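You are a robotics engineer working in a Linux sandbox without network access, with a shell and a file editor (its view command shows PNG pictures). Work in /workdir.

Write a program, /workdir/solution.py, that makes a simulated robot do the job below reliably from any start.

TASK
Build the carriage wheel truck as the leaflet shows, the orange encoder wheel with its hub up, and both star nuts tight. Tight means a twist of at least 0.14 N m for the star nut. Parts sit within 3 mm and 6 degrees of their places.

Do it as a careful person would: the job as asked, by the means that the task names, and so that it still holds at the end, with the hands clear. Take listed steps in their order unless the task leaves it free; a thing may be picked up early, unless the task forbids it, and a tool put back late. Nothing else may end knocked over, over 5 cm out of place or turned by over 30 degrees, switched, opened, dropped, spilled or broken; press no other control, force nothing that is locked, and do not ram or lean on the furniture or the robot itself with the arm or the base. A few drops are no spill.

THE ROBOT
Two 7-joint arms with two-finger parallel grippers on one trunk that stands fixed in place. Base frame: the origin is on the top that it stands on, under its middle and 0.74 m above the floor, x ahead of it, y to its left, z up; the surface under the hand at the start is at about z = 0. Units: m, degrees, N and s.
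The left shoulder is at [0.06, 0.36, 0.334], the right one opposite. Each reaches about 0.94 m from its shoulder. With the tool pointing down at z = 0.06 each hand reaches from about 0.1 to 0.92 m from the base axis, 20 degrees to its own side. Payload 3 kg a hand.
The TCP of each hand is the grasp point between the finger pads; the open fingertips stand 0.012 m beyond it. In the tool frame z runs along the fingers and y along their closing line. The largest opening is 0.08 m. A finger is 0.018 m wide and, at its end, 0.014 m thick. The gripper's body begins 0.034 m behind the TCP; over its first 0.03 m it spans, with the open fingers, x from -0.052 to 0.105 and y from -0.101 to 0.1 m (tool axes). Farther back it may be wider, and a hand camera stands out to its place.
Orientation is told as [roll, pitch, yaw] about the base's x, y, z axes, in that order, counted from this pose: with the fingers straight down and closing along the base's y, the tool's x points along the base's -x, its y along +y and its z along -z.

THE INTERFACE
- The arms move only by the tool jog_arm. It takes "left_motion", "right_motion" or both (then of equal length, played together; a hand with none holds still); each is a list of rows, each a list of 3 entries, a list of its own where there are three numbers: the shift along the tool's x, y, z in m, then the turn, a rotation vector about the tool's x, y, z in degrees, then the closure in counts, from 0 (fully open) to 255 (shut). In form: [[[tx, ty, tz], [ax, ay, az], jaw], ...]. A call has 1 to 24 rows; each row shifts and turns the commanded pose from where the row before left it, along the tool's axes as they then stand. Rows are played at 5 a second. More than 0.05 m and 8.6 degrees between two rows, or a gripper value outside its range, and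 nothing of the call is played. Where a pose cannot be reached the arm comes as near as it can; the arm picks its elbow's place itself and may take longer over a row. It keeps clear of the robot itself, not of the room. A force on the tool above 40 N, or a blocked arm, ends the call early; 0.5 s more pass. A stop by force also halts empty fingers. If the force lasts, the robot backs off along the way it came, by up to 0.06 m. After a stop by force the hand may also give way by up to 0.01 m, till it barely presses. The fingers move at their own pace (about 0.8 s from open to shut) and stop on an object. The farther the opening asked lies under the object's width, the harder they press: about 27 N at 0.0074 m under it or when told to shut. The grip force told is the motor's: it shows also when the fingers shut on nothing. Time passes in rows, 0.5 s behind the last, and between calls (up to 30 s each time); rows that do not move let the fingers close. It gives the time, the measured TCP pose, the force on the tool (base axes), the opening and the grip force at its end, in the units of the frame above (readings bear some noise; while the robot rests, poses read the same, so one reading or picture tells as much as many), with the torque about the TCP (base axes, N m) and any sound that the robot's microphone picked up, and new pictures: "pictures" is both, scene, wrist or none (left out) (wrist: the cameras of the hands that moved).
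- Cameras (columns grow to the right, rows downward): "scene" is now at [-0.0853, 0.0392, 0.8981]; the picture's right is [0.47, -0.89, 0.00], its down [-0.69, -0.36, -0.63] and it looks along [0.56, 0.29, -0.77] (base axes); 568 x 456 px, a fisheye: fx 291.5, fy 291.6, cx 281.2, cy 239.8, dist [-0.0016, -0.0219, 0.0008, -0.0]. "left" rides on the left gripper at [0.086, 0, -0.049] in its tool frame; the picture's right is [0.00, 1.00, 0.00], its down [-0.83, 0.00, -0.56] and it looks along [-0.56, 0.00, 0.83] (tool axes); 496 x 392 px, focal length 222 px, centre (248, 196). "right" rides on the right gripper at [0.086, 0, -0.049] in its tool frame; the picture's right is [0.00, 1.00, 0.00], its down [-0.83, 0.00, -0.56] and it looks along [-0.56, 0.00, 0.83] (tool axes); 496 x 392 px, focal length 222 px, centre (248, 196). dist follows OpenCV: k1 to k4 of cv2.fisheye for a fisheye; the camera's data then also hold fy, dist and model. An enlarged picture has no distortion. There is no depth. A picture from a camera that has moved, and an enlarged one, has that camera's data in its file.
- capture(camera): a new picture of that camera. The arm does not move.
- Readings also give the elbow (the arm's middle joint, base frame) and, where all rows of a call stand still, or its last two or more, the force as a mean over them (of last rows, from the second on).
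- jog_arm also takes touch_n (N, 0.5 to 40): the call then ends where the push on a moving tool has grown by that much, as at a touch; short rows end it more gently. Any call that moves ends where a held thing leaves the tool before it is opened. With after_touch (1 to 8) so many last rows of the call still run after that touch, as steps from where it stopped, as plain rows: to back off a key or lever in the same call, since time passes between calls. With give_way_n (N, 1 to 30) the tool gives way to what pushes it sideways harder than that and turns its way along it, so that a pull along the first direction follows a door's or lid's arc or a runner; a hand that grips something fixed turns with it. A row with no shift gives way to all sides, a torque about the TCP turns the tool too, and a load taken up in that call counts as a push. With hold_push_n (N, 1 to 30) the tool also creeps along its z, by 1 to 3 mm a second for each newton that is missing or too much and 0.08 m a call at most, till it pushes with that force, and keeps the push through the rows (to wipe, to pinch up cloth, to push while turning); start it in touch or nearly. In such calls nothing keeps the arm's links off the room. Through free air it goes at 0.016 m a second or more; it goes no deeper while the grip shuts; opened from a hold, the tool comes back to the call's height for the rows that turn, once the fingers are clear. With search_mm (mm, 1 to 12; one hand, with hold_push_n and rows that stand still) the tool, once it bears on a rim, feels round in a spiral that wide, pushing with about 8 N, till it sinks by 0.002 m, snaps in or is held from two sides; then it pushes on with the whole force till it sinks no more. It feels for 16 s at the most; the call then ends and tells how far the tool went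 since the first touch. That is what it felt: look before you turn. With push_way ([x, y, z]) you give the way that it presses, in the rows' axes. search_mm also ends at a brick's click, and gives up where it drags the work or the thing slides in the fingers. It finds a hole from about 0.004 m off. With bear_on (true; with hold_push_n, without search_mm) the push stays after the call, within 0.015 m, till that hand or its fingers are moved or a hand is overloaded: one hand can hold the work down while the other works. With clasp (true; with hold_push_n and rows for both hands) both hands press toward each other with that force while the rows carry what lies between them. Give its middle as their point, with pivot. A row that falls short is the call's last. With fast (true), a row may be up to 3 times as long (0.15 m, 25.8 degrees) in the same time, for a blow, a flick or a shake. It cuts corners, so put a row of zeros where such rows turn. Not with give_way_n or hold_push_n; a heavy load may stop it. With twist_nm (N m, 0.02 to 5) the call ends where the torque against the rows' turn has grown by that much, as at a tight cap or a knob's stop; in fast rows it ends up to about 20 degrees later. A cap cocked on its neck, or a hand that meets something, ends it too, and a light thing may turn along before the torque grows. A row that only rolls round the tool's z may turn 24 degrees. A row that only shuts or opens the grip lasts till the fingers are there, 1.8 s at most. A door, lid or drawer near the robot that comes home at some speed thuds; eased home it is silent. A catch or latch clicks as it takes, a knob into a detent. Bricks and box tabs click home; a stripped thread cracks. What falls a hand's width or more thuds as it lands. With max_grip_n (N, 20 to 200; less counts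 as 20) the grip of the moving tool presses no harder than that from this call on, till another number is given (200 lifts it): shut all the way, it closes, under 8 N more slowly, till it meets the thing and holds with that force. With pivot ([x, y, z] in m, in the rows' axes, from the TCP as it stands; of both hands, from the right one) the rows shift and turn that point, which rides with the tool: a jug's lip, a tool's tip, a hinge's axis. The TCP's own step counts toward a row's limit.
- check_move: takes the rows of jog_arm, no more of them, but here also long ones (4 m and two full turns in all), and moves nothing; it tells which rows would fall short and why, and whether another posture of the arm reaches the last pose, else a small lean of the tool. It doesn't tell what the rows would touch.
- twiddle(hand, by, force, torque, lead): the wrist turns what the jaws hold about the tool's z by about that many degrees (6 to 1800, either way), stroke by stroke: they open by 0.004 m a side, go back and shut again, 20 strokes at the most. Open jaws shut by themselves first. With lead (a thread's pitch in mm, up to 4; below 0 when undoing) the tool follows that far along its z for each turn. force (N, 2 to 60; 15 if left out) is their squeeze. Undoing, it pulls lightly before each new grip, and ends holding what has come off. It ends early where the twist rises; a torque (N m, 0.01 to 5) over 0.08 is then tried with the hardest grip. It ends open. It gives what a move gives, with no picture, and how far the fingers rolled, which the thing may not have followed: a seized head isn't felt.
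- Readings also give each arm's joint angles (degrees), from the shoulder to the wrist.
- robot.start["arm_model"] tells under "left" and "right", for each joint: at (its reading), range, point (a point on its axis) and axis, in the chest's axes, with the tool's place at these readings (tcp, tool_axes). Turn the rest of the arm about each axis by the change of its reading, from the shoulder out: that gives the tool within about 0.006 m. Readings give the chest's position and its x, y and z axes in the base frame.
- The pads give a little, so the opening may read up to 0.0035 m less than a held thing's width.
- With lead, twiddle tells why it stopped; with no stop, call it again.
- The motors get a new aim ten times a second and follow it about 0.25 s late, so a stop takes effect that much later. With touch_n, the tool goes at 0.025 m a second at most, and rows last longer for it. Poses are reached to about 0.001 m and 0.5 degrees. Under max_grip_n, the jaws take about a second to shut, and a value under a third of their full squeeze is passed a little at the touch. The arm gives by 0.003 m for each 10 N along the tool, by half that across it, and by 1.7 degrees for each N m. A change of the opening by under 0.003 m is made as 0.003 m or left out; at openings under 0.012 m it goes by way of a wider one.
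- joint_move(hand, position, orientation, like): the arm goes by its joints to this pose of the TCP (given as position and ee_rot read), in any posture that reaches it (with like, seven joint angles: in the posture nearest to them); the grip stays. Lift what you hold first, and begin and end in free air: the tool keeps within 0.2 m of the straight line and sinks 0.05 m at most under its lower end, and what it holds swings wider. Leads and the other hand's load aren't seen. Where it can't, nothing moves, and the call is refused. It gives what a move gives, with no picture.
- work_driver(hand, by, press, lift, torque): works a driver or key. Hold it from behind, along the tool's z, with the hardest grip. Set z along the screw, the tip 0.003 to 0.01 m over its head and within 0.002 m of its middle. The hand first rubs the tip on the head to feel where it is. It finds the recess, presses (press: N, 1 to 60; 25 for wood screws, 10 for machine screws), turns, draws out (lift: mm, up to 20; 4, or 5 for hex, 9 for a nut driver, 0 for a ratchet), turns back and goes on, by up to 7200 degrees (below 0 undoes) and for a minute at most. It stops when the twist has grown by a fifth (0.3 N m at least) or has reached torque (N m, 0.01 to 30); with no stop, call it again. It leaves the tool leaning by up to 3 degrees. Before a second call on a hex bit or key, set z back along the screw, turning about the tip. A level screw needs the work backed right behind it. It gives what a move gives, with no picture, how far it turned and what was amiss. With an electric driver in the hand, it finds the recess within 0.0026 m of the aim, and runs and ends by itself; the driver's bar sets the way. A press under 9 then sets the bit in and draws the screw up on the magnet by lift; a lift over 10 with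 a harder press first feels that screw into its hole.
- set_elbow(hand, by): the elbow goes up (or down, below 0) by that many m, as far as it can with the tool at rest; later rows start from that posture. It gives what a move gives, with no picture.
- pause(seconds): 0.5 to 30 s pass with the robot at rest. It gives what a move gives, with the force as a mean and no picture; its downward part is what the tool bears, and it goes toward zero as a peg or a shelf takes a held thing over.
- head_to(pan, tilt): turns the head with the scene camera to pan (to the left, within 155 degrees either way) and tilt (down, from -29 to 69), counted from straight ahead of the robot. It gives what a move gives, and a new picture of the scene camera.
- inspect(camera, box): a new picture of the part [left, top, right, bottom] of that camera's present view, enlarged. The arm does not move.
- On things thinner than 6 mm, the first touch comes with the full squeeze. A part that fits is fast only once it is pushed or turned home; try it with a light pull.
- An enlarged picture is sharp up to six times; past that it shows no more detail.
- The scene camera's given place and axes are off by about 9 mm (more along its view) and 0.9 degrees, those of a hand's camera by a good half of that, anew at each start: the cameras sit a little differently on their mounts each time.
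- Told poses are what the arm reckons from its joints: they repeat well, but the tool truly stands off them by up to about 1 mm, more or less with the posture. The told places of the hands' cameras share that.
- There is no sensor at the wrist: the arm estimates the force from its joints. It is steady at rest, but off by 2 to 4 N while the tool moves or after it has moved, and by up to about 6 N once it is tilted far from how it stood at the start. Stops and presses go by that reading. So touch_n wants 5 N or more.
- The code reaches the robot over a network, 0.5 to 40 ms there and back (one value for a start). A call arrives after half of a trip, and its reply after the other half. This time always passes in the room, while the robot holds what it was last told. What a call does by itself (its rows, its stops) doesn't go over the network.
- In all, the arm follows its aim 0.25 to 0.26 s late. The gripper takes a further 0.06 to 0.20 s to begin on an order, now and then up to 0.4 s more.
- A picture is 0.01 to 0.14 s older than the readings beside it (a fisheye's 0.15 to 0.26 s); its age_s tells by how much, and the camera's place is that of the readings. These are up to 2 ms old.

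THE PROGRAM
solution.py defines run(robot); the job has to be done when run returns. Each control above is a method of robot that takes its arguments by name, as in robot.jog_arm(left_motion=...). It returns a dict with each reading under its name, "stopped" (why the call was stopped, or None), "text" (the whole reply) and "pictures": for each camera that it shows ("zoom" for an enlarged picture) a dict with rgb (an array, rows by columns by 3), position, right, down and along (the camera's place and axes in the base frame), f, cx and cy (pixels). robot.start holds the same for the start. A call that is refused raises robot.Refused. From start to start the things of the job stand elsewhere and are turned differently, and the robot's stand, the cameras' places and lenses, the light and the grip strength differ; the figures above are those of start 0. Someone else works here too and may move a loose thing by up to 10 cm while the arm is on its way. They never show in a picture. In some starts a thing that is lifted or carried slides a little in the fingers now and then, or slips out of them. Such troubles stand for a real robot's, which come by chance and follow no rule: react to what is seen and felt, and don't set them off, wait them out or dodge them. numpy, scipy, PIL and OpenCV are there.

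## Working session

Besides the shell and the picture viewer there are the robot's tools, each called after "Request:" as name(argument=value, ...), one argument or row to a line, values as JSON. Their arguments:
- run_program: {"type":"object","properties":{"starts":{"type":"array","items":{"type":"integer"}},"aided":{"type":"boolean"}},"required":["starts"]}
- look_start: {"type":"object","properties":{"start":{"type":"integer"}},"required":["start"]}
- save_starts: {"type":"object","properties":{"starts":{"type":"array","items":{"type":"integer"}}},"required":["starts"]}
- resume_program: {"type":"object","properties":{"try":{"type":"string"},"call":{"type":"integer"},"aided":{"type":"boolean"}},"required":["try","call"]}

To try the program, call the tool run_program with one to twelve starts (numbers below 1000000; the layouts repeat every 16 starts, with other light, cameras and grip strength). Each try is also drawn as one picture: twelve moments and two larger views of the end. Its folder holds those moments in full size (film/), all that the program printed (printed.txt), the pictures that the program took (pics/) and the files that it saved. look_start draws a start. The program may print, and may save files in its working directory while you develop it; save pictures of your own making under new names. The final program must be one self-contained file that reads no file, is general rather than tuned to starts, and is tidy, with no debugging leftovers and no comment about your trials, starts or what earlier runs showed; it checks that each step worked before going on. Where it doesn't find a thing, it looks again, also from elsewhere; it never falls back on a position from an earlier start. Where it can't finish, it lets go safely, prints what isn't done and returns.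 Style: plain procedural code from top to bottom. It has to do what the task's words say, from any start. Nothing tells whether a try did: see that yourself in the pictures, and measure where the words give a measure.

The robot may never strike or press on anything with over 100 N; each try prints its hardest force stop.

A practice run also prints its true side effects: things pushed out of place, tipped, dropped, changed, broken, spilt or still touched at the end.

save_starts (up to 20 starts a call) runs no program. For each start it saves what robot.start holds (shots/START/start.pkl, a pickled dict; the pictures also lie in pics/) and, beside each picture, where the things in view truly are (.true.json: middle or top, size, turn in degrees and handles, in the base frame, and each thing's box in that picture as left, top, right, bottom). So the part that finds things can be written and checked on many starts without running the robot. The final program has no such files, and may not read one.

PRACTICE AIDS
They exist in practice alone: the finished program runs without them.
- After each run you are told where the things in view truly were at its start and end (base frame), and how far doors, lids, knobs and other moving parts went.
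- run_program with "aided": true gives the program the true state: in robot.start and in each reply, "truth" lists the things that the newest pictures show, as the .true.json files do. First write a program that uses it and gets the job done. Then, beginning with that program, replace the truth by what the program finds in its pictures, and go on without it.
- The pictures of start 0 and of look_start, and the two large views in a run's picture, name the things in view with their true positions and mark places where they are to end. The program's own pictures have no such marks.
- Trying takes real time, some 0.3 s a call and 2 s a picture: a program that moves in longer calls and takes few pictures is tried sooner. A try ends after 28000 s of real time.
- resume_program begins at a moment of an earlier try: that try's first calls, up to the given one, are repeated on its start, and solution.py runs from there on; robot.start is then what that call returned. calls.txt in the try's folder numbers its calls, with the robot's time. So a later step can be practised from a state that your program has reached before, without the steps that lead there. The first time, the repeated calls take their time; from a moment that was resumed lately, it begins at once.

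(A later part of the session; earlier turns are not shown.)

```bash
cd /workdir/dev; cat p8_job.py
```

```text
# ---------------------------------------------------------------- picking and placing

def grasp_height(kind, lean):
    """The TCP's height over a part's underside, with the fingertips just clear."""
    return KINDS[kind]["shelf"] + 0.002 + 0.012 * np.cos(np.radians(lean)) + 0.009 * abs(np.sin(np.radians(lean)))


def open_width(kind):
    return KINDS[kind]["width"] + 0.012


def seat_cost(hand, seat, lean):
    """How awkward it would be for a hand with this lean to put a part on."""
    place = seat_place(seat)
    yaws = yaws_at(hand, place, 180 if seat["kind"] == "bar" else None, WORLD["plate"][1])
    strains = [strain(hand, pose_of(at(place, max(place[2] + 0.017, 0.047)), yaw, lean)) for yaw in yaws]
    return min(strains + [8])


def slant(axis, yaw):
    """How far a part's axis leans the way that a tool with this yaw would."""
    return np.degrees(np.arctan2(axis @ turn([0, 0, yaw])[:, 0], axis[2]))


def aside(part):
    """A small step away from whatever a round part nearly touches, so that the fingers get past that."""
    ways = (part["place"] - obstacles(but=part)) * [1, 1, 0]
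    way = ways[np.linalg.norm(ways, axis=1) < KINDS[part["kind"]]["half"][1] + 0.013].sum(0)
    return 0.004 * way / max(np.linalg.norm(way), 1e-9) * (part["kind"] != "bar")


def grasp_pose(part, yaw, lean, offset):
    """The pose that takes a part. This lean is counted from the part's axis."""
    place = part["place"] + grasp_height(part["kind"], lean) * part["tilt"][:, 2]
    across = turn([0, 0, yaw])[:, 0]
    return pose_of(place + across * (offset @ across), yaw, lean + slant(part["tilt"][:, 2], yaw))


def grasp_options(hand, part, seat, points, least):
    """Ranked ways to take a part: above it, where it is measured, and round it. The pads lie along its axis."""
    kind, place, offset, ranked = part["kind"], part["place"], aside(part), []
    if kind == "bar":
        yaws = yaws_at(hand, place, 180, part["yaw"])
    else:
        yaws = [yaw for yaw in (*yaws_at(hand, place), *yaws_at(hand, place, 180, bearing(offset)))
                if abs(part["tilt"][:, 2] @ tool_axes(yaw)[:, 1]) < 0.12]
    for lean in (0, 15) if kind == "bar" else (0, 15, 30, 45):
        grasps = [grasp_pose(part, yaw, lean, offset) for yaw in yaws]
        options = [[raised(backed(grasp, 0.06), TRAVEL_Z + place[2]), backed(grasp, 0.06), grasp]
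                   for grasp in grasps if -8 < grasp[4] < 47]
        later = seat_cost(hand, seat, lean)
        ranked += [(cost + later, poses) for cost, poses in rank(hand, options, open_width(kind), points, least)]
    return sorted(ranked, key=first)


def lying(part):
    return pose_of(at(part["place"], 0), part["yaw"])


def carried(pose, before, after):
    """Where a pose gets to if it moves along with something."""
    spin = after[3] - before[3]
    return pose_of(after[:3] + turn([0, 0, spin]) @ (pose - before)[:3], pose[3] + spin, pose[4])


def slides():
    """The slides of the bar in its own axes, the surest first: cost, way, and where the fingertips bear on it.

    They push it from behind where the way allows that. For other ways they have to press on its top and drag it.
    """
    grid, found = np.arange(-12, 13) * 0.02, []
    for x, y, spin in [(x, y, spin) for x in grid for y in grid for spin in range(-45, 46, 15) if x or y]:
        way, cost = pose_of(turn([0, 0, spin / 2]) @ (x, y, 0), spin), 4 * np.linalg.norm((x, y, 0.002 * spin))
        found.append((cost + 2, way, 0.008 * UP))
        if x * y == 0 and abs(spin) <= 600 * abs(y):
            found.append((cost, way, -np.sign((x, y, 0)) * (0.118, 0.028, 0)))
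    return sorted(found, key=first)


def slide_opening(bar, fingers):
    """Shut fingers push an end of the bar, and open ones bear on its side or its top."""
    return 0.0 if apart(bar, fingers) > 0.1 else 0.08


def slide_goals(part, seat, points):
    """Nearby spots to which the bar can slide freely, and where a hand fits round it: cost, spot, fingers' place."""
    low, box = points[points[:, 2] < 0.03] * [1, 1, 0], kind_corners("bar", 0, np.eye(3))[None, [0, -1]]

    def room(pose):
        return gap((low - pose[:3]) @ turn([0, 0, pose[3]]), box)

    start = lying(part)
    least = min(0.012, room(start) - 0.001)
    for cost, way, fingers in slides():
        goal = carried(way, np.zeros(5), start)
        grasps = [pose_of(at(goal, 0.014), goal[3] + side) for side in (0, 180)]
        if room(goal) > 0.015 and clearance(grasps, 0.038, points) > 0.015:
            if min(room(pose) for pose in steps(start, [goal], 0.015, 8)) > least:
                moved = dict(part, place=goal[:3], yaw=goal[3])
                if any(option[0] < 4 for hand in ARMS for option in grasp_options(hand, moved, seat, points, 0.022)):
                    yield cost, goal, start[:3] + turn([0, 0, start[3]]) @ fingers


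def slide_options(part, seat):
    """For each hand, ranked ways to slide the bar: above it, above the fingers' place, down there, and the end."""
    points, start, rankings = obstacles(but=part), lying(part), {hand: [] for hand in ARMS}
    for _, (extra, goal, fingers) in zip(range(40), slide_goals(part, seat, points)):
        for hand in ARMS:
            downs = [pose_of(fingers + grasp_height("bar", lean) * UP, yaw, lean)
                     for lean in (-15, 0, 15) for yaw in yaws_at(hand, start, 180, start[3] + 90)]
            options = [[pose_of(at(start, TRAVEL_Z), *down[3:]), raised(down), down, carried(down, start, goal)]
                       for down in downs]
            ranked = rank(hand, options, slide_opening(start, fingers), points, 0.005)
            rankings[hand] += [(cost + extra, poses) for cost, poses in ranked]
    return rankings


def slide_bar(robot, part, seat):
    """Slides the bar out of a place that is too narrow for the hand. Tells whether it tried."""
    hand, poses = send_best_hand(robot, slide_options(part, seat), 0.08)
    if not hand:
        return False
    settle(robot)
    arm, planned = ARMS[hand], lying(part)
    if not see_again(robot, hand, part):
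        return True
    seen = pose_of(at(part["place"], 0), planned[3] + wrap(part["yaw"] - planned[3], 180))
    _, above, down, end = (carried(pose, planned, seen) for pose in poses)
    opening, on_top = slide_opening(seen, down), apart(seen, down) < 0.01
    if apart(down, poses[2]) < 0.015 and rank(hand, [[above, down, end]], opening, obstacles(but=part)):
        set_jaws(robot, hand, opening)
        move(robot, hand, above, raised(down, down[2] + 0.012))
        touched = not shift(robot, hand, -(0.018 if on_top else 0.012) * UP, touch_n=7)
        if touched == on_top:
            if on_top:
                shift(robot, hand, -0.006 * UP)
            path = steps(arm["pose"], [raised(end, arm["pose"][2])], max(0.004, apart(end, down) / 22), 3)
            jog(robot, hand, rows_through(hand, path), touch_n=20)
            slid = carried(seen, down, arm["pose"])
            part.update(place=at(slid, 0), yaw=slid[3])
        shift(robot, hand, 0.012 * UP)
        rise(robot, hand, raised(arm["pose"]))
    return True


def topple(robot, part, axis):
    """Lays a part flat that stands on its rim, by a push of the shut fingertips near its top."""
    place, shape, offset, points = part["place"], KINDS[part["kind"]], aside(part), obstacles(but=part)
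    radius, half, rankings = shape["half"][0], shape["height"] / 2, {hand: [] for hand in ARMS}
    for way in (-axis, axis):
        crowded = np.hypot(*(points - place - (half + radius) * way)[:, :2].T).min() < radius
        extra = 10 * crowded + 5 * (part["kind"] == "nut" and way @ axis > 0)
        behind = place + offset - (half + 0.019) * way + (1.4 * radius + 0.0012) * UP
        for hand in ARMS:
            starts = [pose_of(behind + grasp_height("spacer", lean) * UP, yaw, lean) for lean in (0, 15, 30, 45)
                      for phase in (0, 90) for yaw in yaws_at(hand, place, 180, bearing(way) + phase)]
            options = [[raised(start), start, start + pose_of((half + 0.023) * way, 0)] for start in starts]
            rankings[hand] += [(cost + extra, poses) for cost, poses in rank(hand, options, 0.0, points, 0.001)]
    hand, poses = send_best_hand(robot, rankings, 0.0)
    if hand:
        move(robot, hand, raised(poses[1], poses[1][2] + 0.012))
        for goal in poses[1:]:
            shift(robot, hand, goal[:3] - ARMS[hand]["place"], touch_n=9)
        rise(robot, hand, raised(poses[2]))
        forget(part)
        look_down(robot, hand, place)


def turn_over(robot, part, height, axis):
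    """Takes a part that lies face down by its rim, swings it upwards, and stands it on a free spot to fall over."""
    place, radius, points = part["place"], KINDS[part["kind"]]["half"][0], obstacles(but=part)

    def skew(yaw):
        return abs(axis @ tool_axes(yaw)[:, 1])

    def swing(pose):
        """How far from upright the best swing from a grasp leaves the part, and the lean at which it ends."""
        return min((abs(wrap(slant(axis, pose[3]) + end - pose[4])), end) for end in (-27, 50))

    rankings = {}
    for hand in ARMS:
        yaws = (*yaws_at(hand, place), *yaws_at(hand, place, 180, bearing(axis)))
        grasps = [pose_of(place + max(height, grasp_height("spacer", lean)) * UP, yaw, lean)
                  for lean in (-27, -15, 0, 15, 30, 45, 50) for yaw in yaws if skew(yaw) < 0.4]
        options = [[raised(backed(grasp, 0.04)), backed(grasp, 0.04), grasp] for grasp in grasps]
        rankings[hand] = [(cost + swing(poses[2])[0] / 3 + 20 * skew(poses[2][3]), poses)
                          for cost, poses in rank(hand, options, 2 * radius + 0.012, points)]
    hand, poses = send_best_hand(robot, rankings, 2 * radius + 0.012)
    if hand:
        move(robot, hand, poses[1])
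        if not shift(robot, hand, poses[2][:3] - ARMS[hand]["place"], touch_n=9):
            raise Trouble(f"the fingers did not get round the {part['kind']}")
        grip(robot, hand, part["kind"], 200)
        forget(part)
        axes = tool_axes(0, swing(poses[2])[1]).T
        ARMS[hand]["held"] = dict(kind=part["kind"], place=axes @ UP * -(radius + 0.003), axes=axes)
        rise(robot, hand, raised(poses[2]))
        look_down(robot, hand, put_down(robot, hand))


def study(robot, part):
    """Finds how a part lies that may have fallen. One that is overturned is set upright, and a false one forgotten."""
    hand = min(ARMS, key=lambda hand: 0.2 * ARMS[hand]["parked"] - SIDE[hand] * part["place"][1])
    use(robot, hand)
    part["studied"] = True
    if not go_above(robot, hand, part["place"], [(0.15, 0), (0.15, 15), (0.22, 30), (0.3, 30)]):
        return
    view = hand_view(robot, hand, kind_corners(part["kind"], part["place"], part_axes(part)), 20)
    share, place, axes, perched = max(upright_fits(view, part), key=first)
    rival, middle, axis = max(overturned_fits(view, part), key=first, default=(0, None, None))
    if max(share, rival) < 0.35:
        forget(part)
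    elif rival > share:
        part["place"] = at(middle, part["place"][2])
        if axis[2] > -0.3 and part["kind"] != "encoder":
            topple(robot, part, axis)
        else:
            turn_over(robot, part, middle[2] - part["place"][2], axis)
    elif share > 0.55:
        move_part(part, place, axes)
        part["perched"] = perched


def find_kind(robot, kind):
    """The loose parts of a kind, which are looked for if none is known, and studied if one has been dropped."""
    def known():
        for _ in range(10):
            doubtful = [part for part in likely_parts(kind) if kind in WORLD["dropped"] and not part["studied"]]
            if doubtful:
                study(robot, doubtful[0])
        return likely_parts(kind)

    if not known():
        survey(robot)
    look_about(robot, known)
    return known()


def go_over_part(robot, seat):
    """Takes a hand over a part for this seat. Returns the hand, the part and the poses that take it.

    A part that has fallen onto the plate goes first, before anything covers it. Where no part
    is in reach, the hand may go a little nearer to the leaflet the next time.
    """
    kind = seat["kind"]
    for _ in range(3):
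        choices = []
        for part in find_kind(robot, kind):
            least = 0.012 if kind == "bar" and part["place"][2] < 0.003 else 0.002
            for hand in ARMS:
                ranked = grasp_options(hand, part, seat, obstacles(but=part), least)
                if ranked:
                    cost = ranked[0][0] + 0.3 * ARMS[hand]["parked"] - 20 * (part["place"][2] > 0.005)
                    choices.append((cost, hand, part, ranked))
        for _, hand, part, ranked in sorted(choices, key=first):
            use(robot, hand)
            set_jaws(robot, hand, open_width(kind))
            if WORLD["measured_by"] != hand:
                see_plate(robot, hand)
            poses = go_to_best(robot, hand, ranked)
            if poses:
                return hand, part, poses
        if kind != "bar" or not likely_parts(kind) or not slide_bar(robot, likely_parts(kind)[0], seat):
            break
    WORLD["loose"] = [part for part in WORLD["loose"] if part["kind"] != kind]
    WORLD["leeway"] = min(WORLD["leeway"] + 0.005, 0.015)
    raise Trouble(f"no {kind} was found in reach")


def find_grasp(robot, seat):
    """Measures a part from above. Returns the hand, the part, and the yaw and the lean with which to take it."""
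    kind = seat["kind"]
    for _ in range(4):
        hand, part, (_, _, planned) = go_over_part(robot, seat)
        yaw, lean = planned[3], planned[4] - slant(part["tilt"][:, 2], planned[3])
        settle(robot)
        if not see_again(robot, hand, part):
            shun(hand, planned)
            continue
        if kind == "bar":
            yaw += wrap(part["yaw"] - yaw, 180)
        grasp = grasp_pose(part, yaw, lean, aside(part))
        if np.linalg.norm(grasp[:3] - planned[:3]) < 0.025:
            if rank(hand, [[backed(grasp, 0.06), grasp]], open_width(kind), obstacles(but=part)):
                return hand, part, yaw, lean
    WORLD["dropped"].add(kind)
    raise Trouble(f"no {kind} lay upright where it had been seen")


def pick(robot, seat):
    """Picks up a part for this seat. Returns the hand that holds it."""
    hand, part, yaw, lean = find_grasp(robot, seat)
    arm, kind, offset = ARMS[hand], seat["kind"], aside(part)
    grasp = grasp_pose(part, yaw, lean, offset)
    move(robot, hand, backed(grasp, 0.06), backed(grasp, 0.035))
    settle(robot)
    if not see_part(robot, hand, part, 0.003):
        raise Trouble(f"the {kind} is no longer there")
    grasp[:3] = grasp_pose(part, yaw, lean, offset)[:3]
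    aim(robot, hand, np.zeros(3), backed(grasp, 0.035)[:3], 0.0006)
    shift(robot, hand, grasp[:3] - arm["place"], touch_n=9)
    if arm["place"][2] > grasp[2] + 0.003:
        raise Trouble(f"the fingers did not get round the {kind}")
    gripped = grip(robot, hand, kind, 200)
< truncated lines 307-331 >
...ce, 180 if seat["kind"] == "bar" else None, WORLD["plate"][1] - skew):
        down = holding_pose(held, place + 0.003 * UP, yaw)
        options.append([raised(down), raised(down, max(down[2], STUD_TOP - 0.029))])
    return rank(hand, options, ARMS[hand]["opening"] + 0.006, obstacles())


def underside(hand):
    arm = ARMS[hand]
    return arm["place"] + arm["axes"] @ arm["held"]["place"]


def hover(robot, hand, place, yaw):
    """Holds the part upright and still at a place, however it has come to sit in the fingers."""
    held = ARMS[hand]["held"]
    for attempt in range(4):
        before = held["place"], upright_lean(held)
        settle(robot)
        if not see_held(robot, hand):
            break
        if attempt and np.linalg.norm(held["place"] - before[0]) < 0.002 and abs(upright_lean(held) - before[1]) < 2:
            return
        if held["kind"] == "bar":
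            yaw += wrap(WORLD["plate"][1] - bearing(tool_axes(yaw, upright_lean(held)) @ held["axes"][:, 0]), 180)
        move(robot, hand, holding_pose(held, place, yaw))
    raise Trouble(f"the {held['kind']} has slid too far in the fingers")


def lower(robot, hand, z, step=0.004):
    """Lowers the tool to a height, with light pushes for as long as they get it farther."""
    arm, before = ARMS[hand], np.inf
    while z + 0.001 < arm["place"][2] < before - 0.0007:
        before = arm["place"][2]
        shift(robot, hand, (z - before) * UP, step, touch_n=10)


def goes_on(robot, hand, tip, bottom):
    """Lowers the held part from just over a stud's tip: a nut onto the thread, others on down to a height.

    Tells whether it has gone on. One that meets the tip stops short or tips in the fingers.
    """
    arm, held = ARMS[hand], ARMS[hand]["held"]
    lean, start, is_nut = upright_lean(held), arm["place"][2], held["kind"] == "nut"
    lower(robot, hand, start - 0.010, 0.002)
    settle(robot)
    if not see_held(robot, hand) or underside(hand)[2] > tip[2] - 0.004:
        return False
    if abs(upright_lean(held) - lean) > (3 if is_nut else 9):
        return False
    if not is_nut:
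        lower(robot, hand, bottom)
    return is_nut or arm["place"][2] < start - 0.016


def thread_on(robot, hand, seat, wary):
    """Brings the held part down over its stud. Where it meets the tip, it tries beside that spot.

    wary: first make sure that the plate has not been moved.
    """
    arm, held = ARMS[hand], ARMS[hand]["held"]
    poses = go_to_best(robot, hand, seat_options(hand, seat))
    if not poses:
        raise Trouble("the stud is out of reach with this grip")
    tip = seat_place(dict(seat, z=PIN_TOP if seat["kind"] == "encoder" else STUD_TOP))
    for offset in ((0, 0), (-1, 0), (1, 0), (-0.5, 1), (0.5, -1), (0.5, 1), (-0.5, -1), (-2, 0), (2, 0)):
        hover(robot, hand, tip + 0.008 * UP, poses[0][3])
        if wary and not plate_stays(robot, hand):
            return False
        if seat["kind"] == "bar":
            level_bar(robot, hand)
        aim(robot, hand, held["place"], tip + turn([0, 0, poses[0][3]]) @ (0.0014 * at(offset, 2)), 0.0003)
        clear = arm["place"][2] + 0.005
        if goes_on(robot, hand, tip, poses[1][2]):
            return True
        shift(robot, hand, (clear - arm["place"][2]) * UP)
    return False


def level_bar(robot, hand):
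    """Turns the held bar level and along the plate by small corrections."""
    arm = ARMS[hand]
    for _ in range(5):
        along = arm["axes"] @ arm["held"]["axes"][:, 0]
        miss = wrap(WORLD["plate"][1] - bearing(along), 180) * UP + np.degrees(along[2]) * np.cross(UP, along)
        if abs(miss[2]) < 0.2 and np.hypot(*miss[:2]) < 0.6:
            break
        jog(robot, hand, [[[0, 0, 0], (0.7 * np.clip(miss, -4, 4) @ arm["axes"]).tolist(), arm["jaw"]]])
        settle(robot)


def let_go(robot, hand):
    """Opens the fingers a little and rises."""
    arm = ARMS[hand]
    arm["held"] = None
    set_jaws(robot, hand, arm["opening"] + 0.0095)
    rise(robot, hand, raised(arm["pose"]))


def put_on(robot, hand, seat):
    """Puts the held part on its stud."""
    for attempt in range(3):
        before = seat_place(seat)
        if attempt:
            see_plate(robot, hand)
        if thread_on(robot, hand, seat, attempt == 0 or apart(before, seat_place(seat)) > 0.004):
            let_go(robot, hand)
            seat["filled"] = True
            return
        rise(robot, hand, raised(ARMS[hand]["pose"]))
    raise Trouble(f"the {seat['kind']} does not go on")


def put_down(robot, hand):
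    """Stands the held part on a free spot of the table. Returns that spot."""
    arm, held, points = ARMS[hand], ARMS[hand]["held"], obstacles()
    size = KINDS[held["kind"]]["half"][0]
    spots = [np.array([x, y, 0]) for x in np.arange(0.15, 0.5, 0.03) for y in np.arange(-0.3, 0.31, 0.03)]
    spots.sort(key=lambda spot: apart(spot, (0.33, 0.05 * SIDE[hand])) * 0.25
               - min(0.08, np.hypot(*(points[:, :2] - spot[:2]).T).min() - size))
    for spot in spots[:12]:
        options = [holding_pose(held, spot, yaw) for yaw in yaws_at(hand, spot)]
        options = [[raised(pose), pose] for pose in options if clearance([pose], 0.08, points, held) > 0.008]
        poses = go_to_best(robot, hand, rank(hand, options, arm["opening"] + 0.012, points))
        if poses:
            move(robot, hand, raised(poses[1], poses[1][2] + 0.02))
            shift(robot, hand, -0.026 * UP, touch_n=7)
            WORLD["loose"].append(new_part(held["kind"], spot, bearing(arm["axes"] @ held["axes"][:, 0]), 2.0))
            let_go(robot, hand)
            return spot
    raise Trouble("there is no free spot")


def recover(robot):
    """After trouble: nothing in the fingers, and the hands above everything and free to move."""
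    settle(robot)
    WORLD["measured_by"] = None
    for hand, arm in ARMS.items():
        if not arm["parked"]:
            held = arm["held"]
            if held and (is_empty(hand) or underside(hand)[2] < support(underside(hand)) + 0.004):
                WORLD["lost"], arm["held"] = (hand, arm["place"]), None
                WORLD["dropped"].add(held["kind"])
                set_jaws(robot, hand, max(open_width(held["kind"]), arm["opening"] + 0.012))
            if arm["place"][2] < TRAVEL_Z - 0.005:
                rise(robot, hand, raised(backed(arm["pose"], 0.06 * (arm["place"][2] < 0.04))))
            unfold(robot, hand)
            if arm["held"]:
                put_down(robot, hand)


def find_lost(robot, seat):
    """Looks for a part that has left the fingers: on its stud, round about, and over the whole table."""
    (hand, spot), kind = WORLD["lost"], seat["kind"]
    WORLD["lost"] = None
    use(robot, hand)
    if apart(spot, seat_place(seat)) < 0.03 and see_seat(robot, hand, seat) is not None:
        seat["filled"] = True
        return
    for _ in range(2):
        look_down(robot, hand, spot)
        if len(likely_parts(kind)) == wanted(kind):
            return
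    survey(robot)


def seat_height(robot, hand, seat):
    """How far above its seat a part is. One that two looks do not show on its stud counts as lost."""
    for _ in range(2):
        height = see_seat(robot, hand, seat)
        if height is not None:
            return height
        shun(hand, ARMS[hand]["pose"])
    seat["filled"], WORLD["lost"] = False, (hand, seat_place(seat))
    WORLD["dropped"].add(seat["kind"])
    raise Trouble(f"the {seat['kind']} is not on its stud")


# ---------------------------------------------------------------- the nuts
# The wrist's torque reading is too rough to tell 0.14 N m, so the grip sets the twist: at NUT_GRIP the
# pads slip over the star's points at over twice that. A nut that no longer follows the fingers is tight.

NUT_GRIP = 26


def turning_options(hand, seat):
    """Ranked ways to turn a nut: above it, and round it at the start and the end of a stroke.

    A stroke is an odd number of half points, so a picture tells whether the star has followed it.
    """
    place, points, ranked = seat_place(seat), obstacles(), []
    for lean in (0, 15, 30):
        starts = [pose_of(place + grasp_height("nut", lean) * UP, yaw, lean) for yaw in yaws_at(hand, place)]
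        for stroke in (2.5 * STAR, 1.5 * STAR, 0.5 * STAR):
            options = [[raised(start), start, start - pose_of((0, 0, 0), stroke)] for start in starts]
            ranked += [(cost + 150 / stroke, poses) for cost, poses in rank(hand, options, open_width("nut"), points)]
    return sorted(ranked, key=first)


def go_over_nut(robot, seat):
    """Takes a hand over a nut. Returns the hand, the nut's height over its seat, and the poses that turn it."""
    costs = {hand: min([cost for cost, _ in turning_options(hand, seat)] + [99]) for hand in ARMS}
    for hand in sorted(ARMS, key=lambda hand: costs[hand] + 0.3 * ARMS[hand]["parked"]):
        use(robot, hand)
        set_jaws(robot, hand, open_width("nut"))
        height = seat_height(robot, hand, seat)
        poses = go_to_best(robot, hand, turning_options(hand, seat))
        if poses:
            return hand, height, poses
    raise Trouble("the nut is out of reach")


def turn_nut(robot, hand, stroke):
    """One clockwise stroke, which follows the thread down."""
    arm = ARMS[hand]
    if not grip(robot, hand, "nut", NUT_GRIP):
        set_jaws(robot, hand, open_width("nut"))
        raise Trouble("the nut is not between the fingers")
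    count = int(np.ceil(stroke / 8.5))
    step = -UP @ arm["axes"] * stroke / count
    turned = jog(robot, hand, [[(step / 360 * PITCH).tolist(), step.tolist(), arm["jaw"]]] * count)
    set_jaws(robot, hand, open_width("nut"))
    if not turned:
        raise Trouble("a stroke was stopped")


def tighten(robot, seat):
    """Runs a nut down its stud until it is tight. Returns the hand that did it."""
    hand, height, (_, start, end) = go_over_nut(robot, seat)
    stroke = start[3] - end[3]
    move(robot, hand, raised(start, start[2] + height + 0.02))
    settle(robot)
    aim(robot, hand, np.zeros(3), start[:3] + (height + 0.018) * UP, 0.0004)
    if not shift(robot, hand, -0.018 * UP, touch_n=9):
        raise Trouble("the fingers did not get round the nut")
    yaw = None
    for _ in range(int((height / PITCH + 3) * 360 / stroke)):
        settle(robot)
        aim(robot, hand, np.zeros(3), start[:3] + height * UP, 0.001)
        nut = new_part("nut", seat_place(seat) + height * UP, 0.0, 1.0)
        if not see_part(robot, hand, nut, 0.003):
            raise Trouble("the nut is not seen in the middle of the fingers")
        if yaw is not None and abs(wrap(nut["yaw"] - yaw, STAR)) < 6:
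            rise(robot, hand, raised(ARMS[hand]["pose"]))
            return hand
        turn_nut(robot, hand, stroke)
        yaw, height = nut["yaw"], max(0.0, height - stroke / 360 * PITCH)
        move(robot, hand, raised(start, start[2] + height))
    raise Trouble("the nut does not get tight")


# ---------------------------------------------------------------- the job

def set_up(robot):
    """What is known at the outset: the arms, and the seats in the leaflet's order."""
    for hand in SIDE:
        ARMS[hand] = dict(jaw=0, held=None, parked=False, calibrated=False, shunned=np.zeros((0, 5)),
                          mount=(CAMERA_PLACE, CAMERA_AXES), lens=robot.start["pictures"][hand])
    layers = [("spacer", 0.014), ("wheel", 0.024), ("spacer", 0.042)]
    seats = [(kind, stud, z) for kind, z in layers for stud in (-1, 1)]
    seats += [("encoder", 0, 0.026), ("bar", 0, 0.052), ("nut", -1, 0.062), ("nut", 1, 0.062)]
    WORLD.update(plate=None, measured_by=None, leaflet=None, leeway=0.0, head_error=np.zeros(3),
                 loose=[], lost=None, dropped=set(),
                 seats=[dict(kind=kind, stud=stud, z=z, filled=False, done=False) for kind, stud, z in seats])
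    note(robot.start)


def clear_view(robot):
    """Takes the arms from where they start to their sides of the table."""
    for hand in sorted(ARMS, key=lambda hand: -SIDE[hand] * ARMS[hand]["place"][1]):
        high = raised(ARMS[hand]["pose"], 0.4)
        move(robot, hand, high, pose_of((min(high[0], 0.5), *high[1:3]), *high[3:]), park_pose(hand))
        ARMS[hand]["parked"] = True


def find_things(robot):
    """Finds the plate and the parts, and corrects the head camera's findings by the plate."""
    WORLD["plate"] = None
    survey(robot)
    by_head = WORLD["plate"]
    look_about(robot, lambda: WORLD["plate"])
    if WORLD["plate"] is None:
        raise Trouble("the plate was not found")
    hand = "left" if WORLD["plate"][0][1] > 0 else "right"
    use(robot, hand)
    see_plate(robot, hand)
    if by_head and apart(WORLD["plate"][0], by_head[0]) < 0.04:
        error = WORLD["head_error"] = at(WORLD["plate"][0] - by_head[0], 0.0)
        WORLD["leaflet"] = WORLD["leaflet"] and (WORLD["leaflet"][0] + error, WORLD["leaflet"][1])
        for part in WORLD["loose"]:
            part["place"] = part["place"] + error


def fill(robot, seat):
    """Puts one part in its place, and makes sure that it is down."""
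    if WORLD["lost"]:
        find_lost(robot, seat)
    if not seat["filled"]:
        put_on(robot, pick(robot, seat), seat)
    hand = tighten(robot, seat) if seat["kind"] == "nut" else min(ARMS, key=lambda hand: ARMS[hand]["parked"])
    if seat_height(robot, hand, seat) > (0.002 if seat["kind"] == "nut" else 0.005):
        raise Trouble(f"the {seat['kind']} is not down")
    seat["done"], WORLD["leeway"] = True, 0.0


def withdraw(robot):
    """Leaves the hands empty and clear of the work."""
    recover(robot)
    for hand in ARMS:
        park(robot, hand)


def release(robot):
    """The last resort: lowers what a hand holds until it touches, and lets go of it there."""
    for hand, arm in ARMS.items():
        if arm["held"]:
            kind, arm["held"] = arm["held"]["kind"], None
            lower(robot, hand, 0.015)
            set_jaws(robot, hand, open_width(kind))
            shift(robot, hand, 0.09 * UP)


def persist(robot, step, *arguments):
    """Does a step, clearing up and trying anew after trouble of any kind. Tells whether it was done."""
    for attempt in range(16):
        try:
            if attempt:
                recover(robot)
            step(robot, *arguments)
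            return True
        except Exception as trouble:
            print(f"Trouble: {trouble}.")
            for hand, arm in ARMS.items():
                shun(hand, arm["pose"])
    return False


def run(robot):
    set_up(robot)
    if persist(robot, clear_view) and persist(robot, find_things):
        for seat in WORLD["seats"]:
            if not persist(robot, fill, seat):
                break
    if not persist(robot, withdraw):
        persist(robot, release)
    missing = [seat["kind"] for seat in WORLD["seats"] if not seat["done"]]
    print("Not done: " + ", ".join(missing) + "." if missing else "The truck is built and both star nuts are tight.")
```

```bash
cd /workdir/dev; cat p3m_models.py p7_look.py; cat t_star.py
```

```text
# ---------------------------------------------------------------- the things' shapes
# Each model gives the edges that an eye sees. A thing's origin is the middle of its underside.

def pad_model(opening):
    """The black finger pads, in the tool frame."""
    edges = []
    for side in (-1, 1):
        y = side * (opening / 2 + np.array([0.0015, 0.0065, 0.00812, 0.00945]))
        edges += [line_edge((0.0092, y[3], -0.004), (0.0092, y[3], 0.008), (0, side, 0), "dark", 12),
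                  line_edge((0.00694, y[0], 0.01123), (0.00694, y[1], 0.01123), UP, "dark", 8),
                  line_edge((-0.00766, y[0], -0.006), (-0.00766, y[1], -0.006), -UP, "dark", 8),
                  line_edge((-0.007, y[2], -0.006), (0.005, y[2], -0.006), (0, side, 0), "dark", 12)]
    return lambda eye: edges


def plate_model(ends=True, sides=True, rough=False):
    """The plate's top edges. A side face that is in view mirrors the table, so its edge is only a rough one."""
    faces = [((1, 0, 0), 0.11985, 0.036, 24)] * ends + [((0, 1, 0), 0.03985, 0.116, 48)] * sides

    def model(eye):
        edges = []
        for out, half, run, count in faces:
            for normal in (np.array(out), -np.array(out)):
                if rough or eye @ normal < half:
                    middle, along = normal * half + 0.0125 * UP, np.cross(UP, normal) * run
                    edges.append(line_edge(middle - along, middle + along, normal, "green", count))
        return edges
    return model


def spacer_model(eye):
    """The outline and, from high up, the top's near rims, since the side may only mirror what it stands on."""
    near, slope = bearing(eye), (eye[2] - 0.01) / np.hypot(*eye[:2])
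    edges = [rim_edge(eye, 0.009, z, 0.00058, "warm") for z in ((0.01, 0.0) if slope < 3 else (0.01,))]
    if slope > 1.3:
        points, tangents, outward, _ = arc_edge(0.00525, 0.01, "warm", near - 75, 150, 24)
        edges += [(points, tangents, -outward, "warm"), arc_edge(0.009, 0.00942, "warm", near - 50, 100, 18)]
    return edges


def wheel_model(eye):
    return [arc_edge(0.0097, 0.018, "dark"), arc_edge(0.007, 0.018, "light", count=30),
            rim_edge(eye, 0.026, 0.018, 0.0009, "any", 170), rim_edge(eye, 0.026, 0.0, 0.0009, "any", 130, 26)]


def encoder_model(eye):
    """The hole, the black tyre where it shows, and the orange outline as it is from below, from above or aslant."""
    near, slope = bearing(eye), (eye[2] - 0.025) / np.hypot(*eye[:2])

    def tyre(inner_z, outer_z):
        return [arc_edge(0.01846, inner_z, "warm", near - 70, 140, 36),
                arc_edge(0.0195, outer_z, "dark", near - 70, 140, 30)]

    if eye[2] < 0:
        return tyre(0.0039, 0.0064) + [arc_edge(0.0035, 0.0003, "dark", count=24),
                                       arc_edge(0.0182, 0.0002, "warm", near + 105, 150, 30)]
    edges = [arc_edge(0.0035, 0.0243, "dark", count=24)]
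    if slope > 5:
        return edges + [arc_edge(0.01846, 0.0106, "warm", count=60)]
    edges += tyre(0.0072, 0.0047)
    if slope > 1.3:
        return edges + [rim_edge(eye, 0.01846, 0.0111, 0.0005, "warm", 150, 30)]
    return edges + [rim_edge(eye, 0.01846, 0.0, 0.0005, "warm", 100, 24),
                    rim_edge(eye, 0.008, 0.025, 0.0005, "warm", 120, 20)]


def bar_model(eye):
    edges = [arc_edge(radius, 0.01, "any", count=20, centre=(x, 0))
             for x, radius in ((-0.08, 0.0047), (0, 0.0037), (0.08, 0.0047))]
    return edges + [line_edge((-0.094, y, 0.01), (0.094, y, 0.01), (0, y, 0), "any", 30) for y in (-0.013, 0.013)]


def nut_model(eye):
    """The hole, from below also the collar, and the seven-pointed star: each flank where it stands out the most."""
    edges = [arc_edge(0.0043, 0.016, "dark", count=30)]
    if eye[2] < 0:
        edges = [arc_edge(0.00515, 0.0, "dark", count=30), arc_edge(0.0092, 0.001, "light", count=30)]
    levels = ((0.0159, 0.01325, 0.0043), (0.01617, 0.0137, 0.01515), (0.01535, 0.01295, 0.016))
    for tip in np.arange(7) * STAR:
        for valley in (tip - STAR / 2, tip + STAR / 2):
            a, b = turn([0, 0, tip])[:, 0], turn([0, 0, valley])[:, 0]
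            if abs(eye[2]) > 4 * np.hypot(*eye[:2]) or not 55 < abs(wrap(bearing(a + b) - bearing(eye))) < 105:
                p, q = max(((at(outer * a, z), at(inner * b, z)) for outer, inner, z in levels),
                           key=lambda ends: (sum(ends) / 2 - eye) @ (a + b) / abs(ends[0][2] - eye[2]))
                edges.append(line_edge(0.85 * p + 0.15 * q, 0.15 * p + 0.85 * q, a + b, "dark", 6))
    return edges


def outline_model(kind):
    """The rough outline of a round part from any side."""
    drums, colour = KINDS[kind]["drums"], KINDS[kind]["colour"]

    def model(eye):
        edges, near = [], bearing(eye)
        for radius, low, high in drums:
            half = np.degrees(np.arccos(radius / max(radius, np.hypot(*eye[:2]))))
            for z, way in ((low, -1), (high, 1)):
                start, span = (near + half, 360 - 2 * half) if way * (eye[2] - z) > 0 else (near - half, 2 * half)
                points, tangents, out, _ = arc_edge(radius, z, colour, start, span, int(span * radius * 15))
                edges.append((points, tangents, out + way * UP))
            for out in (turn([0, 0, near + side])[:, 0] for side in (-half, half) if half):
                edges.append(line_edge(radius * out + low * UP, radius * out + high * UP, out, colour, 8)[:3])
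        points, tangents, outward = (np.vstack(column) for column in zip(*edges))
        rays = points + np.linspace(-0.2, 0.2, 81)[:, None, None] * (points - eye)
        r, z = np.hypot(rays[..., 0], rays[..., 1]), rays[..., 2]
        within = [(r < radius - 0.0005) & (z > low + 0.0003) & (z < high - 0.0003) for radius, low, high in drums]
        free = ~np.any(within, (0, 1))
        return [(points[free], tangents[free], outward[free], colour)]
    return model


# half: half the length and width. width: where it is gripped. shelf: the fingertips stay above this.
# drums: radius, low and high end of its round pieces. rests: the tilts at which it may come to rest after a fall.
KINDS = {
    "spacer": dict(half=(0.009, 0.009), height=0.010, width=0.018, shelf=0.0, model=spacer_model,
                   drums=[(0.009, 0.0, 0.01)], colour="warm", rests=(90,)),
    "wheel": dict(half=(0.026, 0.026), height=0.018, width=0.052, shelf=0.0, model=wheel_model,
                  drums=[(0.0257, 0.0, 0.018)], colour="any", rests=(90,)),
    "encoder": dict(half=(0.0196, 0.0196), height=0.025, width=0.016, shelf=0.011, model=encoder_model,
                    drums=[(0.0184, 0.0, 0.011), (0.008, 0.011, 0.025)], colour="warm", rests=(90, 127, 180)),
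    "bar": dict(half=(0.098, 0.013), height=0.010, width=0.026, shelf=0.0, model=bar_model, rests=()),
    "nut": dict(half=(0.016, 0.016), height=0.016, width=0.032, shelf=0.003, model=nut_model,
                drums=[(0.015, 0.0035, 0.016), (0.0095, 0.0, 0.0035)], colour="dark", rests=(90, 180)),
}
PLATE_TOP, STUD_TOP, PIN_TOP, STUD_OFFSET, PITCH, STAR = 0.014, 0.076, 0.060, 0.08, 0.00125, 360 / 7


def kind_corners(kind, place, axes):
    return box_corners(*KINDS[kind]["half"], 0, KINDS[kind]["height"]) @ axes.T + place


def new_part(kind, place, yaw, score):
    """studied: it is known how it lies. perched: it lies on top of something, or leans on it."""
    return dict(kind=kind, place=place, yaw=yaw, tilt=np.eye(3), score=score, studied=False, perched=False)


def part_axes(part):
    return part["tilt"] @ turn([0, 0, part["yaw"]])


# ---------------------------------------------------------------- looking for things

def take_stock(top):
    """Replaces what is known of the loose parts by what a top view shows."""
    sure, eye = cv2.erode(top["seen"].astype(np.uint8), np.ones((41, 41)), borderValue=0), top["eye"]

    def in_line(place, z):
        """Where the line of sight through a part with its underside here meets one with its underside at z."""
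        return at(eye + (place - eye) * (eye[2] - 0.01 - z) / (eye[2] - 0.01 - place[2]), z)

    def covered(part):
        ends = [-0.08, 0, 0.08] if part["kind"] == "bar" else [0]
        points = in_line(part["place"], 0) + np.outer(ends, turn([0, 0, part["yaw"]])[:, 0])
        pixels = ((points[:, :2] - top["corner"]) * 1000).astype(int)
        return ((pixels >= 0) & (pixels < sure.shape)).all() and sure[tuple(pixels.T)].all()

    def mounted(part):
        return any(seat["filled"] and seat["kind"] == part["kind"] and
                   apart(in_line(part["place"], seat["z"]), seat_place(seat)) < KINDS[seat["kind"]]["half"][0] + 0.005
                   for seat in WORLD["seats"])

    found = []
    for part in find_parts(top, "wheel" in WORLD["dropped"]):
        on_table = part["place"][0] > -0.02 and apart(part["place"], (0, 0)) > 0.055
        if on_table and not mounted(part) and not behind_leaflet(WORLD["leaflet"], eye, part["place"]):
            places = [in_line(part["place"], z) for z in (0.062, 0.042, PLATE_TOP, 0.0)]
            part["place"] = next(place for place in places if support(place) > place[2] - 0.001)
            if part["place"][2] == 0 or part["kind"] in WORLD["dropped"]:
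                found.append(part)
    WORLD["loose"] = found + [old for old in WORLD["loose"] if not covered(old) and not any(
        new["kind"] == old["kind"] and apart(new["place"], old["place"]) < 0.02 for new in found)]
    return found


def survey(robot):
    """Looks over the whole table with the head camera."""
    for hand in ARMS:
        park(robot, hand)

    def head_view(picture):
        return dict({key: picture[key] for key in ("rgb", "f", "cx", "cy", "dist") if key in picture},
                    place=np.array(picture["position"]) + WORLD["head_error"],
                    axes=np.array([picture["right"], picture["down"], picture["along"]]).T)

    whole, views = head_view(note(robot.head_to(pan=0, tilt=66))["pictures"]["scene"]), []
    for xs in ((-0.08, 0.3), (0.24, 0.66)):
        for ys in ((-0.6, -0.16), (-0.22, 0.22), (0.16, 0.6)):
            pixels = project(whole, [(x, y, 0) for x in xs for y in ys]).clip(0, whole["rgb"].shape[1::-1])
            box = [int(edge) for edge in (*pixels.min(0), *pixels.max(0))]
            views.append(head_view(robot.inspect(camera="scene", box=box)["pictures"]["zoom"]))
    top = top_view(views, -0.06, 0.68, -0.58, 0.58)
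    WORLD["leaflet"] = find_leaflet(top) or WORLD["leaflet"]
    for place, yaw in plates_in(top):
        move_plate(place, yaw, 0.012)
    take_stock(top)


def plates_in(top):
    return [plate for plate in find_plates(top) if not behind_leaflet(WORLD["leaflet"], top["eye"], plate[0])]


def move_plate(place, yaw, tolerance=0.0):
    """Notes where the plate is, keeping the names of its ends."""
    old_place, old_yaw = WORLD["plate"] or (place, yaw)
    if WORLD["plate"] is None or apart(place, old_place) + 0.002 * abs(wrap(yaw - old_yaw, 180)) >= tolerance:
        WORLD.update(plate=(place, old_yaw + wrap(yaw - old_yaw, 180)), measured_by=None)


def go_above(robot, hand, spot, stands):
    """Takes a hand camera above a spot, at one of some heights and leans, to another pose each time.

    Tells whether it got there.
    """
    options = [[pose_of(at(spot, z), yaw, lean)] for z, lean in stands for yaw in yaws_at(hand, spot)]
    if not go_to_best(robot, hand, rank(hand, options, 0.08, obstacles())):
        return False
    settle(robot)
    shun(hand, ARMS[hand]["pose"])
    return True


def look_down(robot, hand, spot):
    """Looks round a spot with a hand camera."""
    x, y = spot[:2]
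    if not go_above(robot, hand, spot, [(0.22, 15), (0.22, 30), (0.3, 15), (0.3, 30)]):
        return
    views = [hand_view(robot, hand), hand_view(robot, hand, box_corners(0.1, 0.1, 0, 0.02) + [x, y, 0])]
    top = top_view(views, max(-0.06, x - 0.3), x + 0.3, max(-0.6, y - 0.3), min(0.6, y + 0.3))
    for place, yaw in plates_in(top):
        move_plate(place, yaw, 0.02)
    take_stock(top)


def look_about(robot, is_found):
    """Looks with the hand cameras, also where the arms hide the table from the head, until a thing is found."""
    for spot in ((0.34, 0.47), (0.34, -0.47), (0.2, -0.1), (0.2, 0.1), (0.42, 0.25), (0.42, -0.25)):
        if not is_found():
            hand = "left" if spot[1] > 0 else "right"
            use(robot, hand)
            look_down(robot, hand, spot)


def plate_views(hand):
    """Poses with the camera over the plate, and the whole plate in its picture."""
    place, plate_yaw = WORLD["plate"]
    options = []
    for skew, lean, z in [(s, lean, z) for s in (0, -20, 20, -45, 45) for lean in (0, 15, 30) for z in (0.135, 0.17)]:
        for yaw in yaws_at(hand, place, 180, plate_yaw + 90 + skew):
            axes = tool_axes(yaw, lean)
            eye = place - turn([0, 0, yaw])[:, 0] * (0.033 - 0.002 * lean)
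            pose = pose_of(at(eye - axes @ ARMS[hand]["mount"][0], z), yaw, lean)
            options.append((strain(hand, pose) + abs(skew) / 15 + 10 * z, [pose]))
    return sorted((option for option in options if option[0] < np.inf), key=first)


def see_plate(robot, hand):
    """Goes over the plate and measures where it is."""
    for _ in range(4):
        if not go_to_best(robot, hand, plate_views(hand)):
            raise Trouble("the plate is out of reach")
        settle(robot)
        old, yaw = WORLD["plate"]
        view = hand_view(robot, hand, box_corners(0.125, 0.045, 0, 0.014) @ turn([0, 0, yaw]).T + old, 12)
        patches = find_plates(top_view([view], old[0] - 0.2, old[0] + 0.2, old[1] - 0.2, old[1] + 0.2))
        for place, yaw in [(old, yaw)] + patches:
            place, axes, _ = fit_pose([(view, plate_model(rough=True))], place, turn([0, 0, yaw]),
                                      [0.01, 0.01, 1e-5, 1e-4, 1e-4, 3], (20, 8))
            place, axes, _ = fit_pose([(view, plate_model())], at(place, 0.0), axes,
                                      [0.005, 0.005, 0.001, 1e-4, 1e-4, 2], (6, 3, 3))
            ends, sides = (edge_share(view, plate_model(ends, not ends), place, axes) for ends in (True, False))
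            if ends > 0.15 and sides > 0.25:
                move_plate(place, bearing(axes[:, 0]))
                if apart(place, old) < 0.012:
                    WORLD["measured_by"] = hand
                    return
                break
        else:
            shun(hand, ARMS[hand]["pose"])
            patches = [patch for patch in patches if apart(patch[0], old) < 0.15]
            if patches:
                move_plate(*patches[0])
            else:
                look_down(robot, hand, old)
    raise Trouble("the plate could not be measured")


def plate_stays(robot, hand):
    """Whether the plate's edges are still where they were measured."""
    place, yaw = WORLD["plate"]
    return fit_pose([(hand_view(robot, hand), plate_model(rough=True))], place, turn([0, 0, yaw]),
                    [0.002, 0.002, 0.001, 1e-4, 1e-4, 0.5], (5, 3))[2] > 0.25


def fit_part(view, model, poses, reach, perched):
    """Fits a part, from the likeliest of some trial poses at one height. Only a perched one may tilt or rise."""
    eye, place = view["place"], poses[0][0]
    pixels = int(np.clip(reach * view["f"] / np.linalg.norm(place - eye), 4, 90))
    start, axes = slide_onto_edges(view, model, poses, pixels)
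    start = eye + (start - eye) * (place - eye)[2] / (start - eye)[2]
    if perched:
        return fit_pose([(view, model)], start, axes, [0.01, 0.01, 0.01, 10, 10, 4], (16, 10, 6, 3, 3))
    return fit_pose([(view, model)], start, axes, [0.003, 0.003, 0.0004, 1e-4, 1e-4, 4], (12, 6, 3, 3))


def move_part(part, place, axes):
    yaw = bearing(axes[:, 0])
    part.update(place=place, yaw=yaw, tilt=axes @ turn([0, 0, -yaw]))


def see_part(robot, hand, part, reach):
    """Measures a part that is within reach of its known place. Tells whether it is there."""
    kind, place, axes = part["kind"], part["place"], part_axes(part)
    view = hand_view(robot, hand, kind_corners(kind, place, axes), 6 + 1000 * reach)
    spins = {"nut": np.arange(0, 51, 5.7), "bar": np.arange(-3, 3.1, 0.5)}.get(kind, [0])
    poses = [(place, axes @ turn([0, 0, spin])) for spin in spins]
    place, axes, share = fit_part(view, KINDS[kind]["model"], poses, reach, part["perched"])
    seen = share > (0.7 if kind == "bar" else 0.45)
    if seen:
        move_part(part, place, axes)
    return seen


def upright_fits(view, part):
    """Fits of a part as lying flat and as perched on something: share, place, axes, and whether it is perched."""
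    shape, place = KINDS[part["kind"]], part["place"]
    spins = {"nut": np.arange(0, 51, 10.3), "bar": np.arange(-3, 3.1, 1.5)}.get(part["kind"], [0])
    for angle, perched in ((0, False), (0, True), (12, True), (24, True), (36, True)):
        tilts = [turn(angle * turn([0, 0, part["yaw"] + way])[:, 0]) for way in range(0, 360 if angle else 1, 45)]
        lifted = place + shape["half"][0] * np.sin(np.radians(angle)) * UP
        poses = [(lifted, tilt @ turn([0, 0, part["yaw"] + spin])) for tilt in tilts for spin in spins]
        found, axes, share = fit_part(view, shape["model"], poses, 0.012, perched)
        if not perched or found[2] > place[2] + 0.002:
            yield share - 0.1 * perched, found, axes, perched


def overturned_fits(view, part):
    """Fits of a part as lying on its side or upside down: share, the middle of its widest piece, and its axis.

    The rough outline is fitted in a smaller picture, where it fits more easily and so counts for less.
    """
    kind, shape = part["kind"], KINDS[part["kind"]]
    small = dict(rgb=cv2.resize(view["rgb"], None, fx=0.5, fy=0.5, interpolation=cv2.INTER_AREA), f=view["f"] / 2,
                 cx=view["cx"] / 2, cy=view["cy"] / 2, place=view["place"], axes=view["axes"], tool=view["tool"])
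    for angle in shape["rests"]:
        sin, cos = np.sin(np.radians(angle)), np.cos(np.radians(angle))
        middle = np.mean(shape["drums"][0][1:]) * UP
        height = max(radius * sin + (middle[2] - high) * cos for radius, _, high in shape["drums"])
        yaws = range(0, 51, 6) if angle == 180 else range(0, 360, 10)
        turns = [turn([0, 0, yaw]) @ turn([0, angle, 0]) for yaw in yaws]
        poses = [(part["place"] + height * UP - axes @ middle, axes) for axes in turns]
        rough = angle < 180
        sight = (small, outline_model(kind)) if rough else (view, shape["model"])
        place, axes, share = fit_part(*sight, poses, shape["half"][0] + 0.003, False)
        yield share - 0.15 * rough, place + axes @ middle, axes[:, 2]


def forget(part):
    WORLD["loose"] = [other for other in WORLD["loose"] if other is not part]


def see_again(robot, hand, part):
    """Looks at a loose part and its surroundings from above. Tells whether it is still about there."""
    (x, y, _), span = part["place"], 0.2 if part["kind"] == "bar" else 0.13
    found = take_stock(top_view([hand_view(robot, hand)], x - span, x + span, y - span, y + span))
    forget(part)
    for new in found:
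        if new["kind"] == part["kind"] and apart(new["place"], (x, y)) < 0.025:
            forget(new)
            if not part["perched"]:
                part.update(place=new["place"], yaw=new["yaw"], score=new["score"])
            break
    if not see_part(robot, hand, part, 0.01):
        return False
    WORLD["loose"].append(part)
    return True


def see_held(robot, hand):
    """Measures how the part sits in the fingers. Tells whether that could be made out."""
    arm, held = ARMS[hand], ARMS[hand]["held"]
    check_grip(hand)
    shape = KINDS[held["kind"]]
    corners = kind_corners(held["kind"], held["place"], held["axes"])
    view = hand_view(robot, hand, corners @ arm["axes"].T + arm["place"], 12)
    view.update(place=arm["mount"][0], axes=arm["mount"][1], tool=(np.zeros(3), np.eye(3), arm["opening"]))
    sight, middle = (view, shape["model"]), (0, 0, shape["height"] / 2)
    spin = 3 if held["kind"] == "nut" else 0.5
    snug, wide = [0.0005, 0.001, 0.0005, 0.1, 0.5, spin], [0.002, 0.001, 0.002, 0.1, 3, spin]
    place, axes, share = fit_pose([sight], held["place"], held["axes"], snug, (8, 4, 3), middle)
    if share < 0.8 * held["share"]:
        centre = held["place"] + held["axes"] @ middle
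        tilts = [turn([0, tilt, 0]) @ held["axes"] for tilt in range(-24, 25, 3)]
        trials = [(centre + depth * (centre - view["place"]) - tilted @ middle, tilted)
                  for tilted in tilts for depth in np.arange(-0.06, 0.1, 0.02)]
        slid = fit_pose([sight], *slide_onto_edges(*sight, trials, 70), wide, (10, 6, 3, 3), middle)
        if slid[2] > max(share + 0.15, 0.7 * held["share"]):
            place, axes, share = slid
    if share > 0.4:
        held.update(place=place, axes=axes, share=share)
    return share > 0.4


def upright_lean(held):
    """The lean of the tool at which the held part is upright."""
    return np.degrees(np.arctan2(held["axes"][0, 2], -held["axes"][2, 2]))


def see_seat(robot, hand, seat):
    """How far above its seat a part is on its stud, or None if it is not there."""
    see_plate(robot, hand)
    place, yaw = seat_place(seat), WORLD["plate"][1]
    corners = kind_corners(seat["kind"], place, turn([0, 0, yaw]))
    view = hand_view(robot, hand, np.vstack([corners, corners + (STUD_TOP - seat["z"]) * UP]), 6)
    spins = np.arange(0, 51, 8.5) if seat["kind"] == "nut" else [0]
    fits = [fit_pose([(view, KINDS[seat["kind"]]["model"])], place + z * UP, turn([0, 0, yaw + spin]),
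                     [0.0004, 0.0004, 0.001, 0.3, 0.3, 4], (14, 6, 3))
            for z in np.arange(0, STUD_TOP - seat["z"] + 0.002, 0.002) for spin in spins]
    best, _, share = max(fits, key=lambda fit: fit[2] - 2 * (fit[0][2] - place[2]))
    return best[2] - place[2] if share > {"spacer": 0.28, "bar": 0.6}.get(seat["kind"], 0.38) else None
exec(open('prod.py').read())
from lm import *
np.set_printoptions(suppress=True,precision=2,linewidth=220)
def star_model(eye):
    edges=[arc_edge(0.0043,0.016,"dark",count=30)]
    for tip in np.arange(7)*STAR:
        for valley in (tip-STAR/2,tip+STAR/2):
            a,b=turn([0,0,tip])[:,0],turn([0,0,valley])[:,0]
            p,q=at(0.01535*a,0.016),at(0.01295*b,0.016)
            edges.append(line_edge(0.85*p+0.15*q,0.15*p+0.85*q,a+b,"any",6))
    return edges
def merged(model):
    def m(eye):
        e=model(eye); out=[]
        for c in ('dark','any'):
            s=[x[:3] for x in e if x[3]==c]
            if s: out.append((*[np.vstack(k) for k in zip(*s)],c))
        return out
    return m
def both(eye): return star_model(eye)+[(*e[:3],'any') for e in nut_model(eye)[1:] if e[0][0,2]<0.01]
M=dict(top=merged(star_model),both=merged(both))
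if __name__=='__main__':
    S=pickle.load(open('/tmp/stars.pkl','rb')); name=sys.argv[1]; R=[]
    for seq in S:
        r=[]
        for o in seq:
            v=dict(o,rgb=cv2.imdecode(o['rgb'],1)); p=o['fit'][0]
            spins=np.arange(0,STAR-0.1,STAR/26)
            sh=np.array([edge_share(v,M[name],p,turn([0,0,s])) for s in spins]); i=sh.argmax()
            r.append((spins[i],sh[i],sh[np.abs(wrap(spins-spins[i],STAR))>10].max(),bearing(o['fit'][1][:,0]),o['fit'][2]))
        R.append((seq[0]['name'],np.array(r)))
    pickle.dump(R,open(f'/tmp/star_{name}.pkl','wb'))
    A=np.vstack([r for _,r in R]); d=np.abs(wrap(A[:,0]-A[:,3],STAR))
    print(name,len(A),'share',np.percentile(A[:,1],[0,1,10,50]),'margin',np.percentile(A[:,1]-A[:,2],[0,1,10,50]),'diff',np.percentile(d,[50,90,99,100]),(d>6).sum())
    for n,r in R:
        d=np.abs(wrap(r[:,0]-r[:,3],STAR))
        if d.max()>6: print(n,'new',np.abs(wrap(np.diff(r[:,0]),STAR)).round(),'old',np.abs(wrap(np.diff(r[:,3]),STAR)).round(),'minsh',r[:,1].min().round(2),r[:,4].min().round(2))
```

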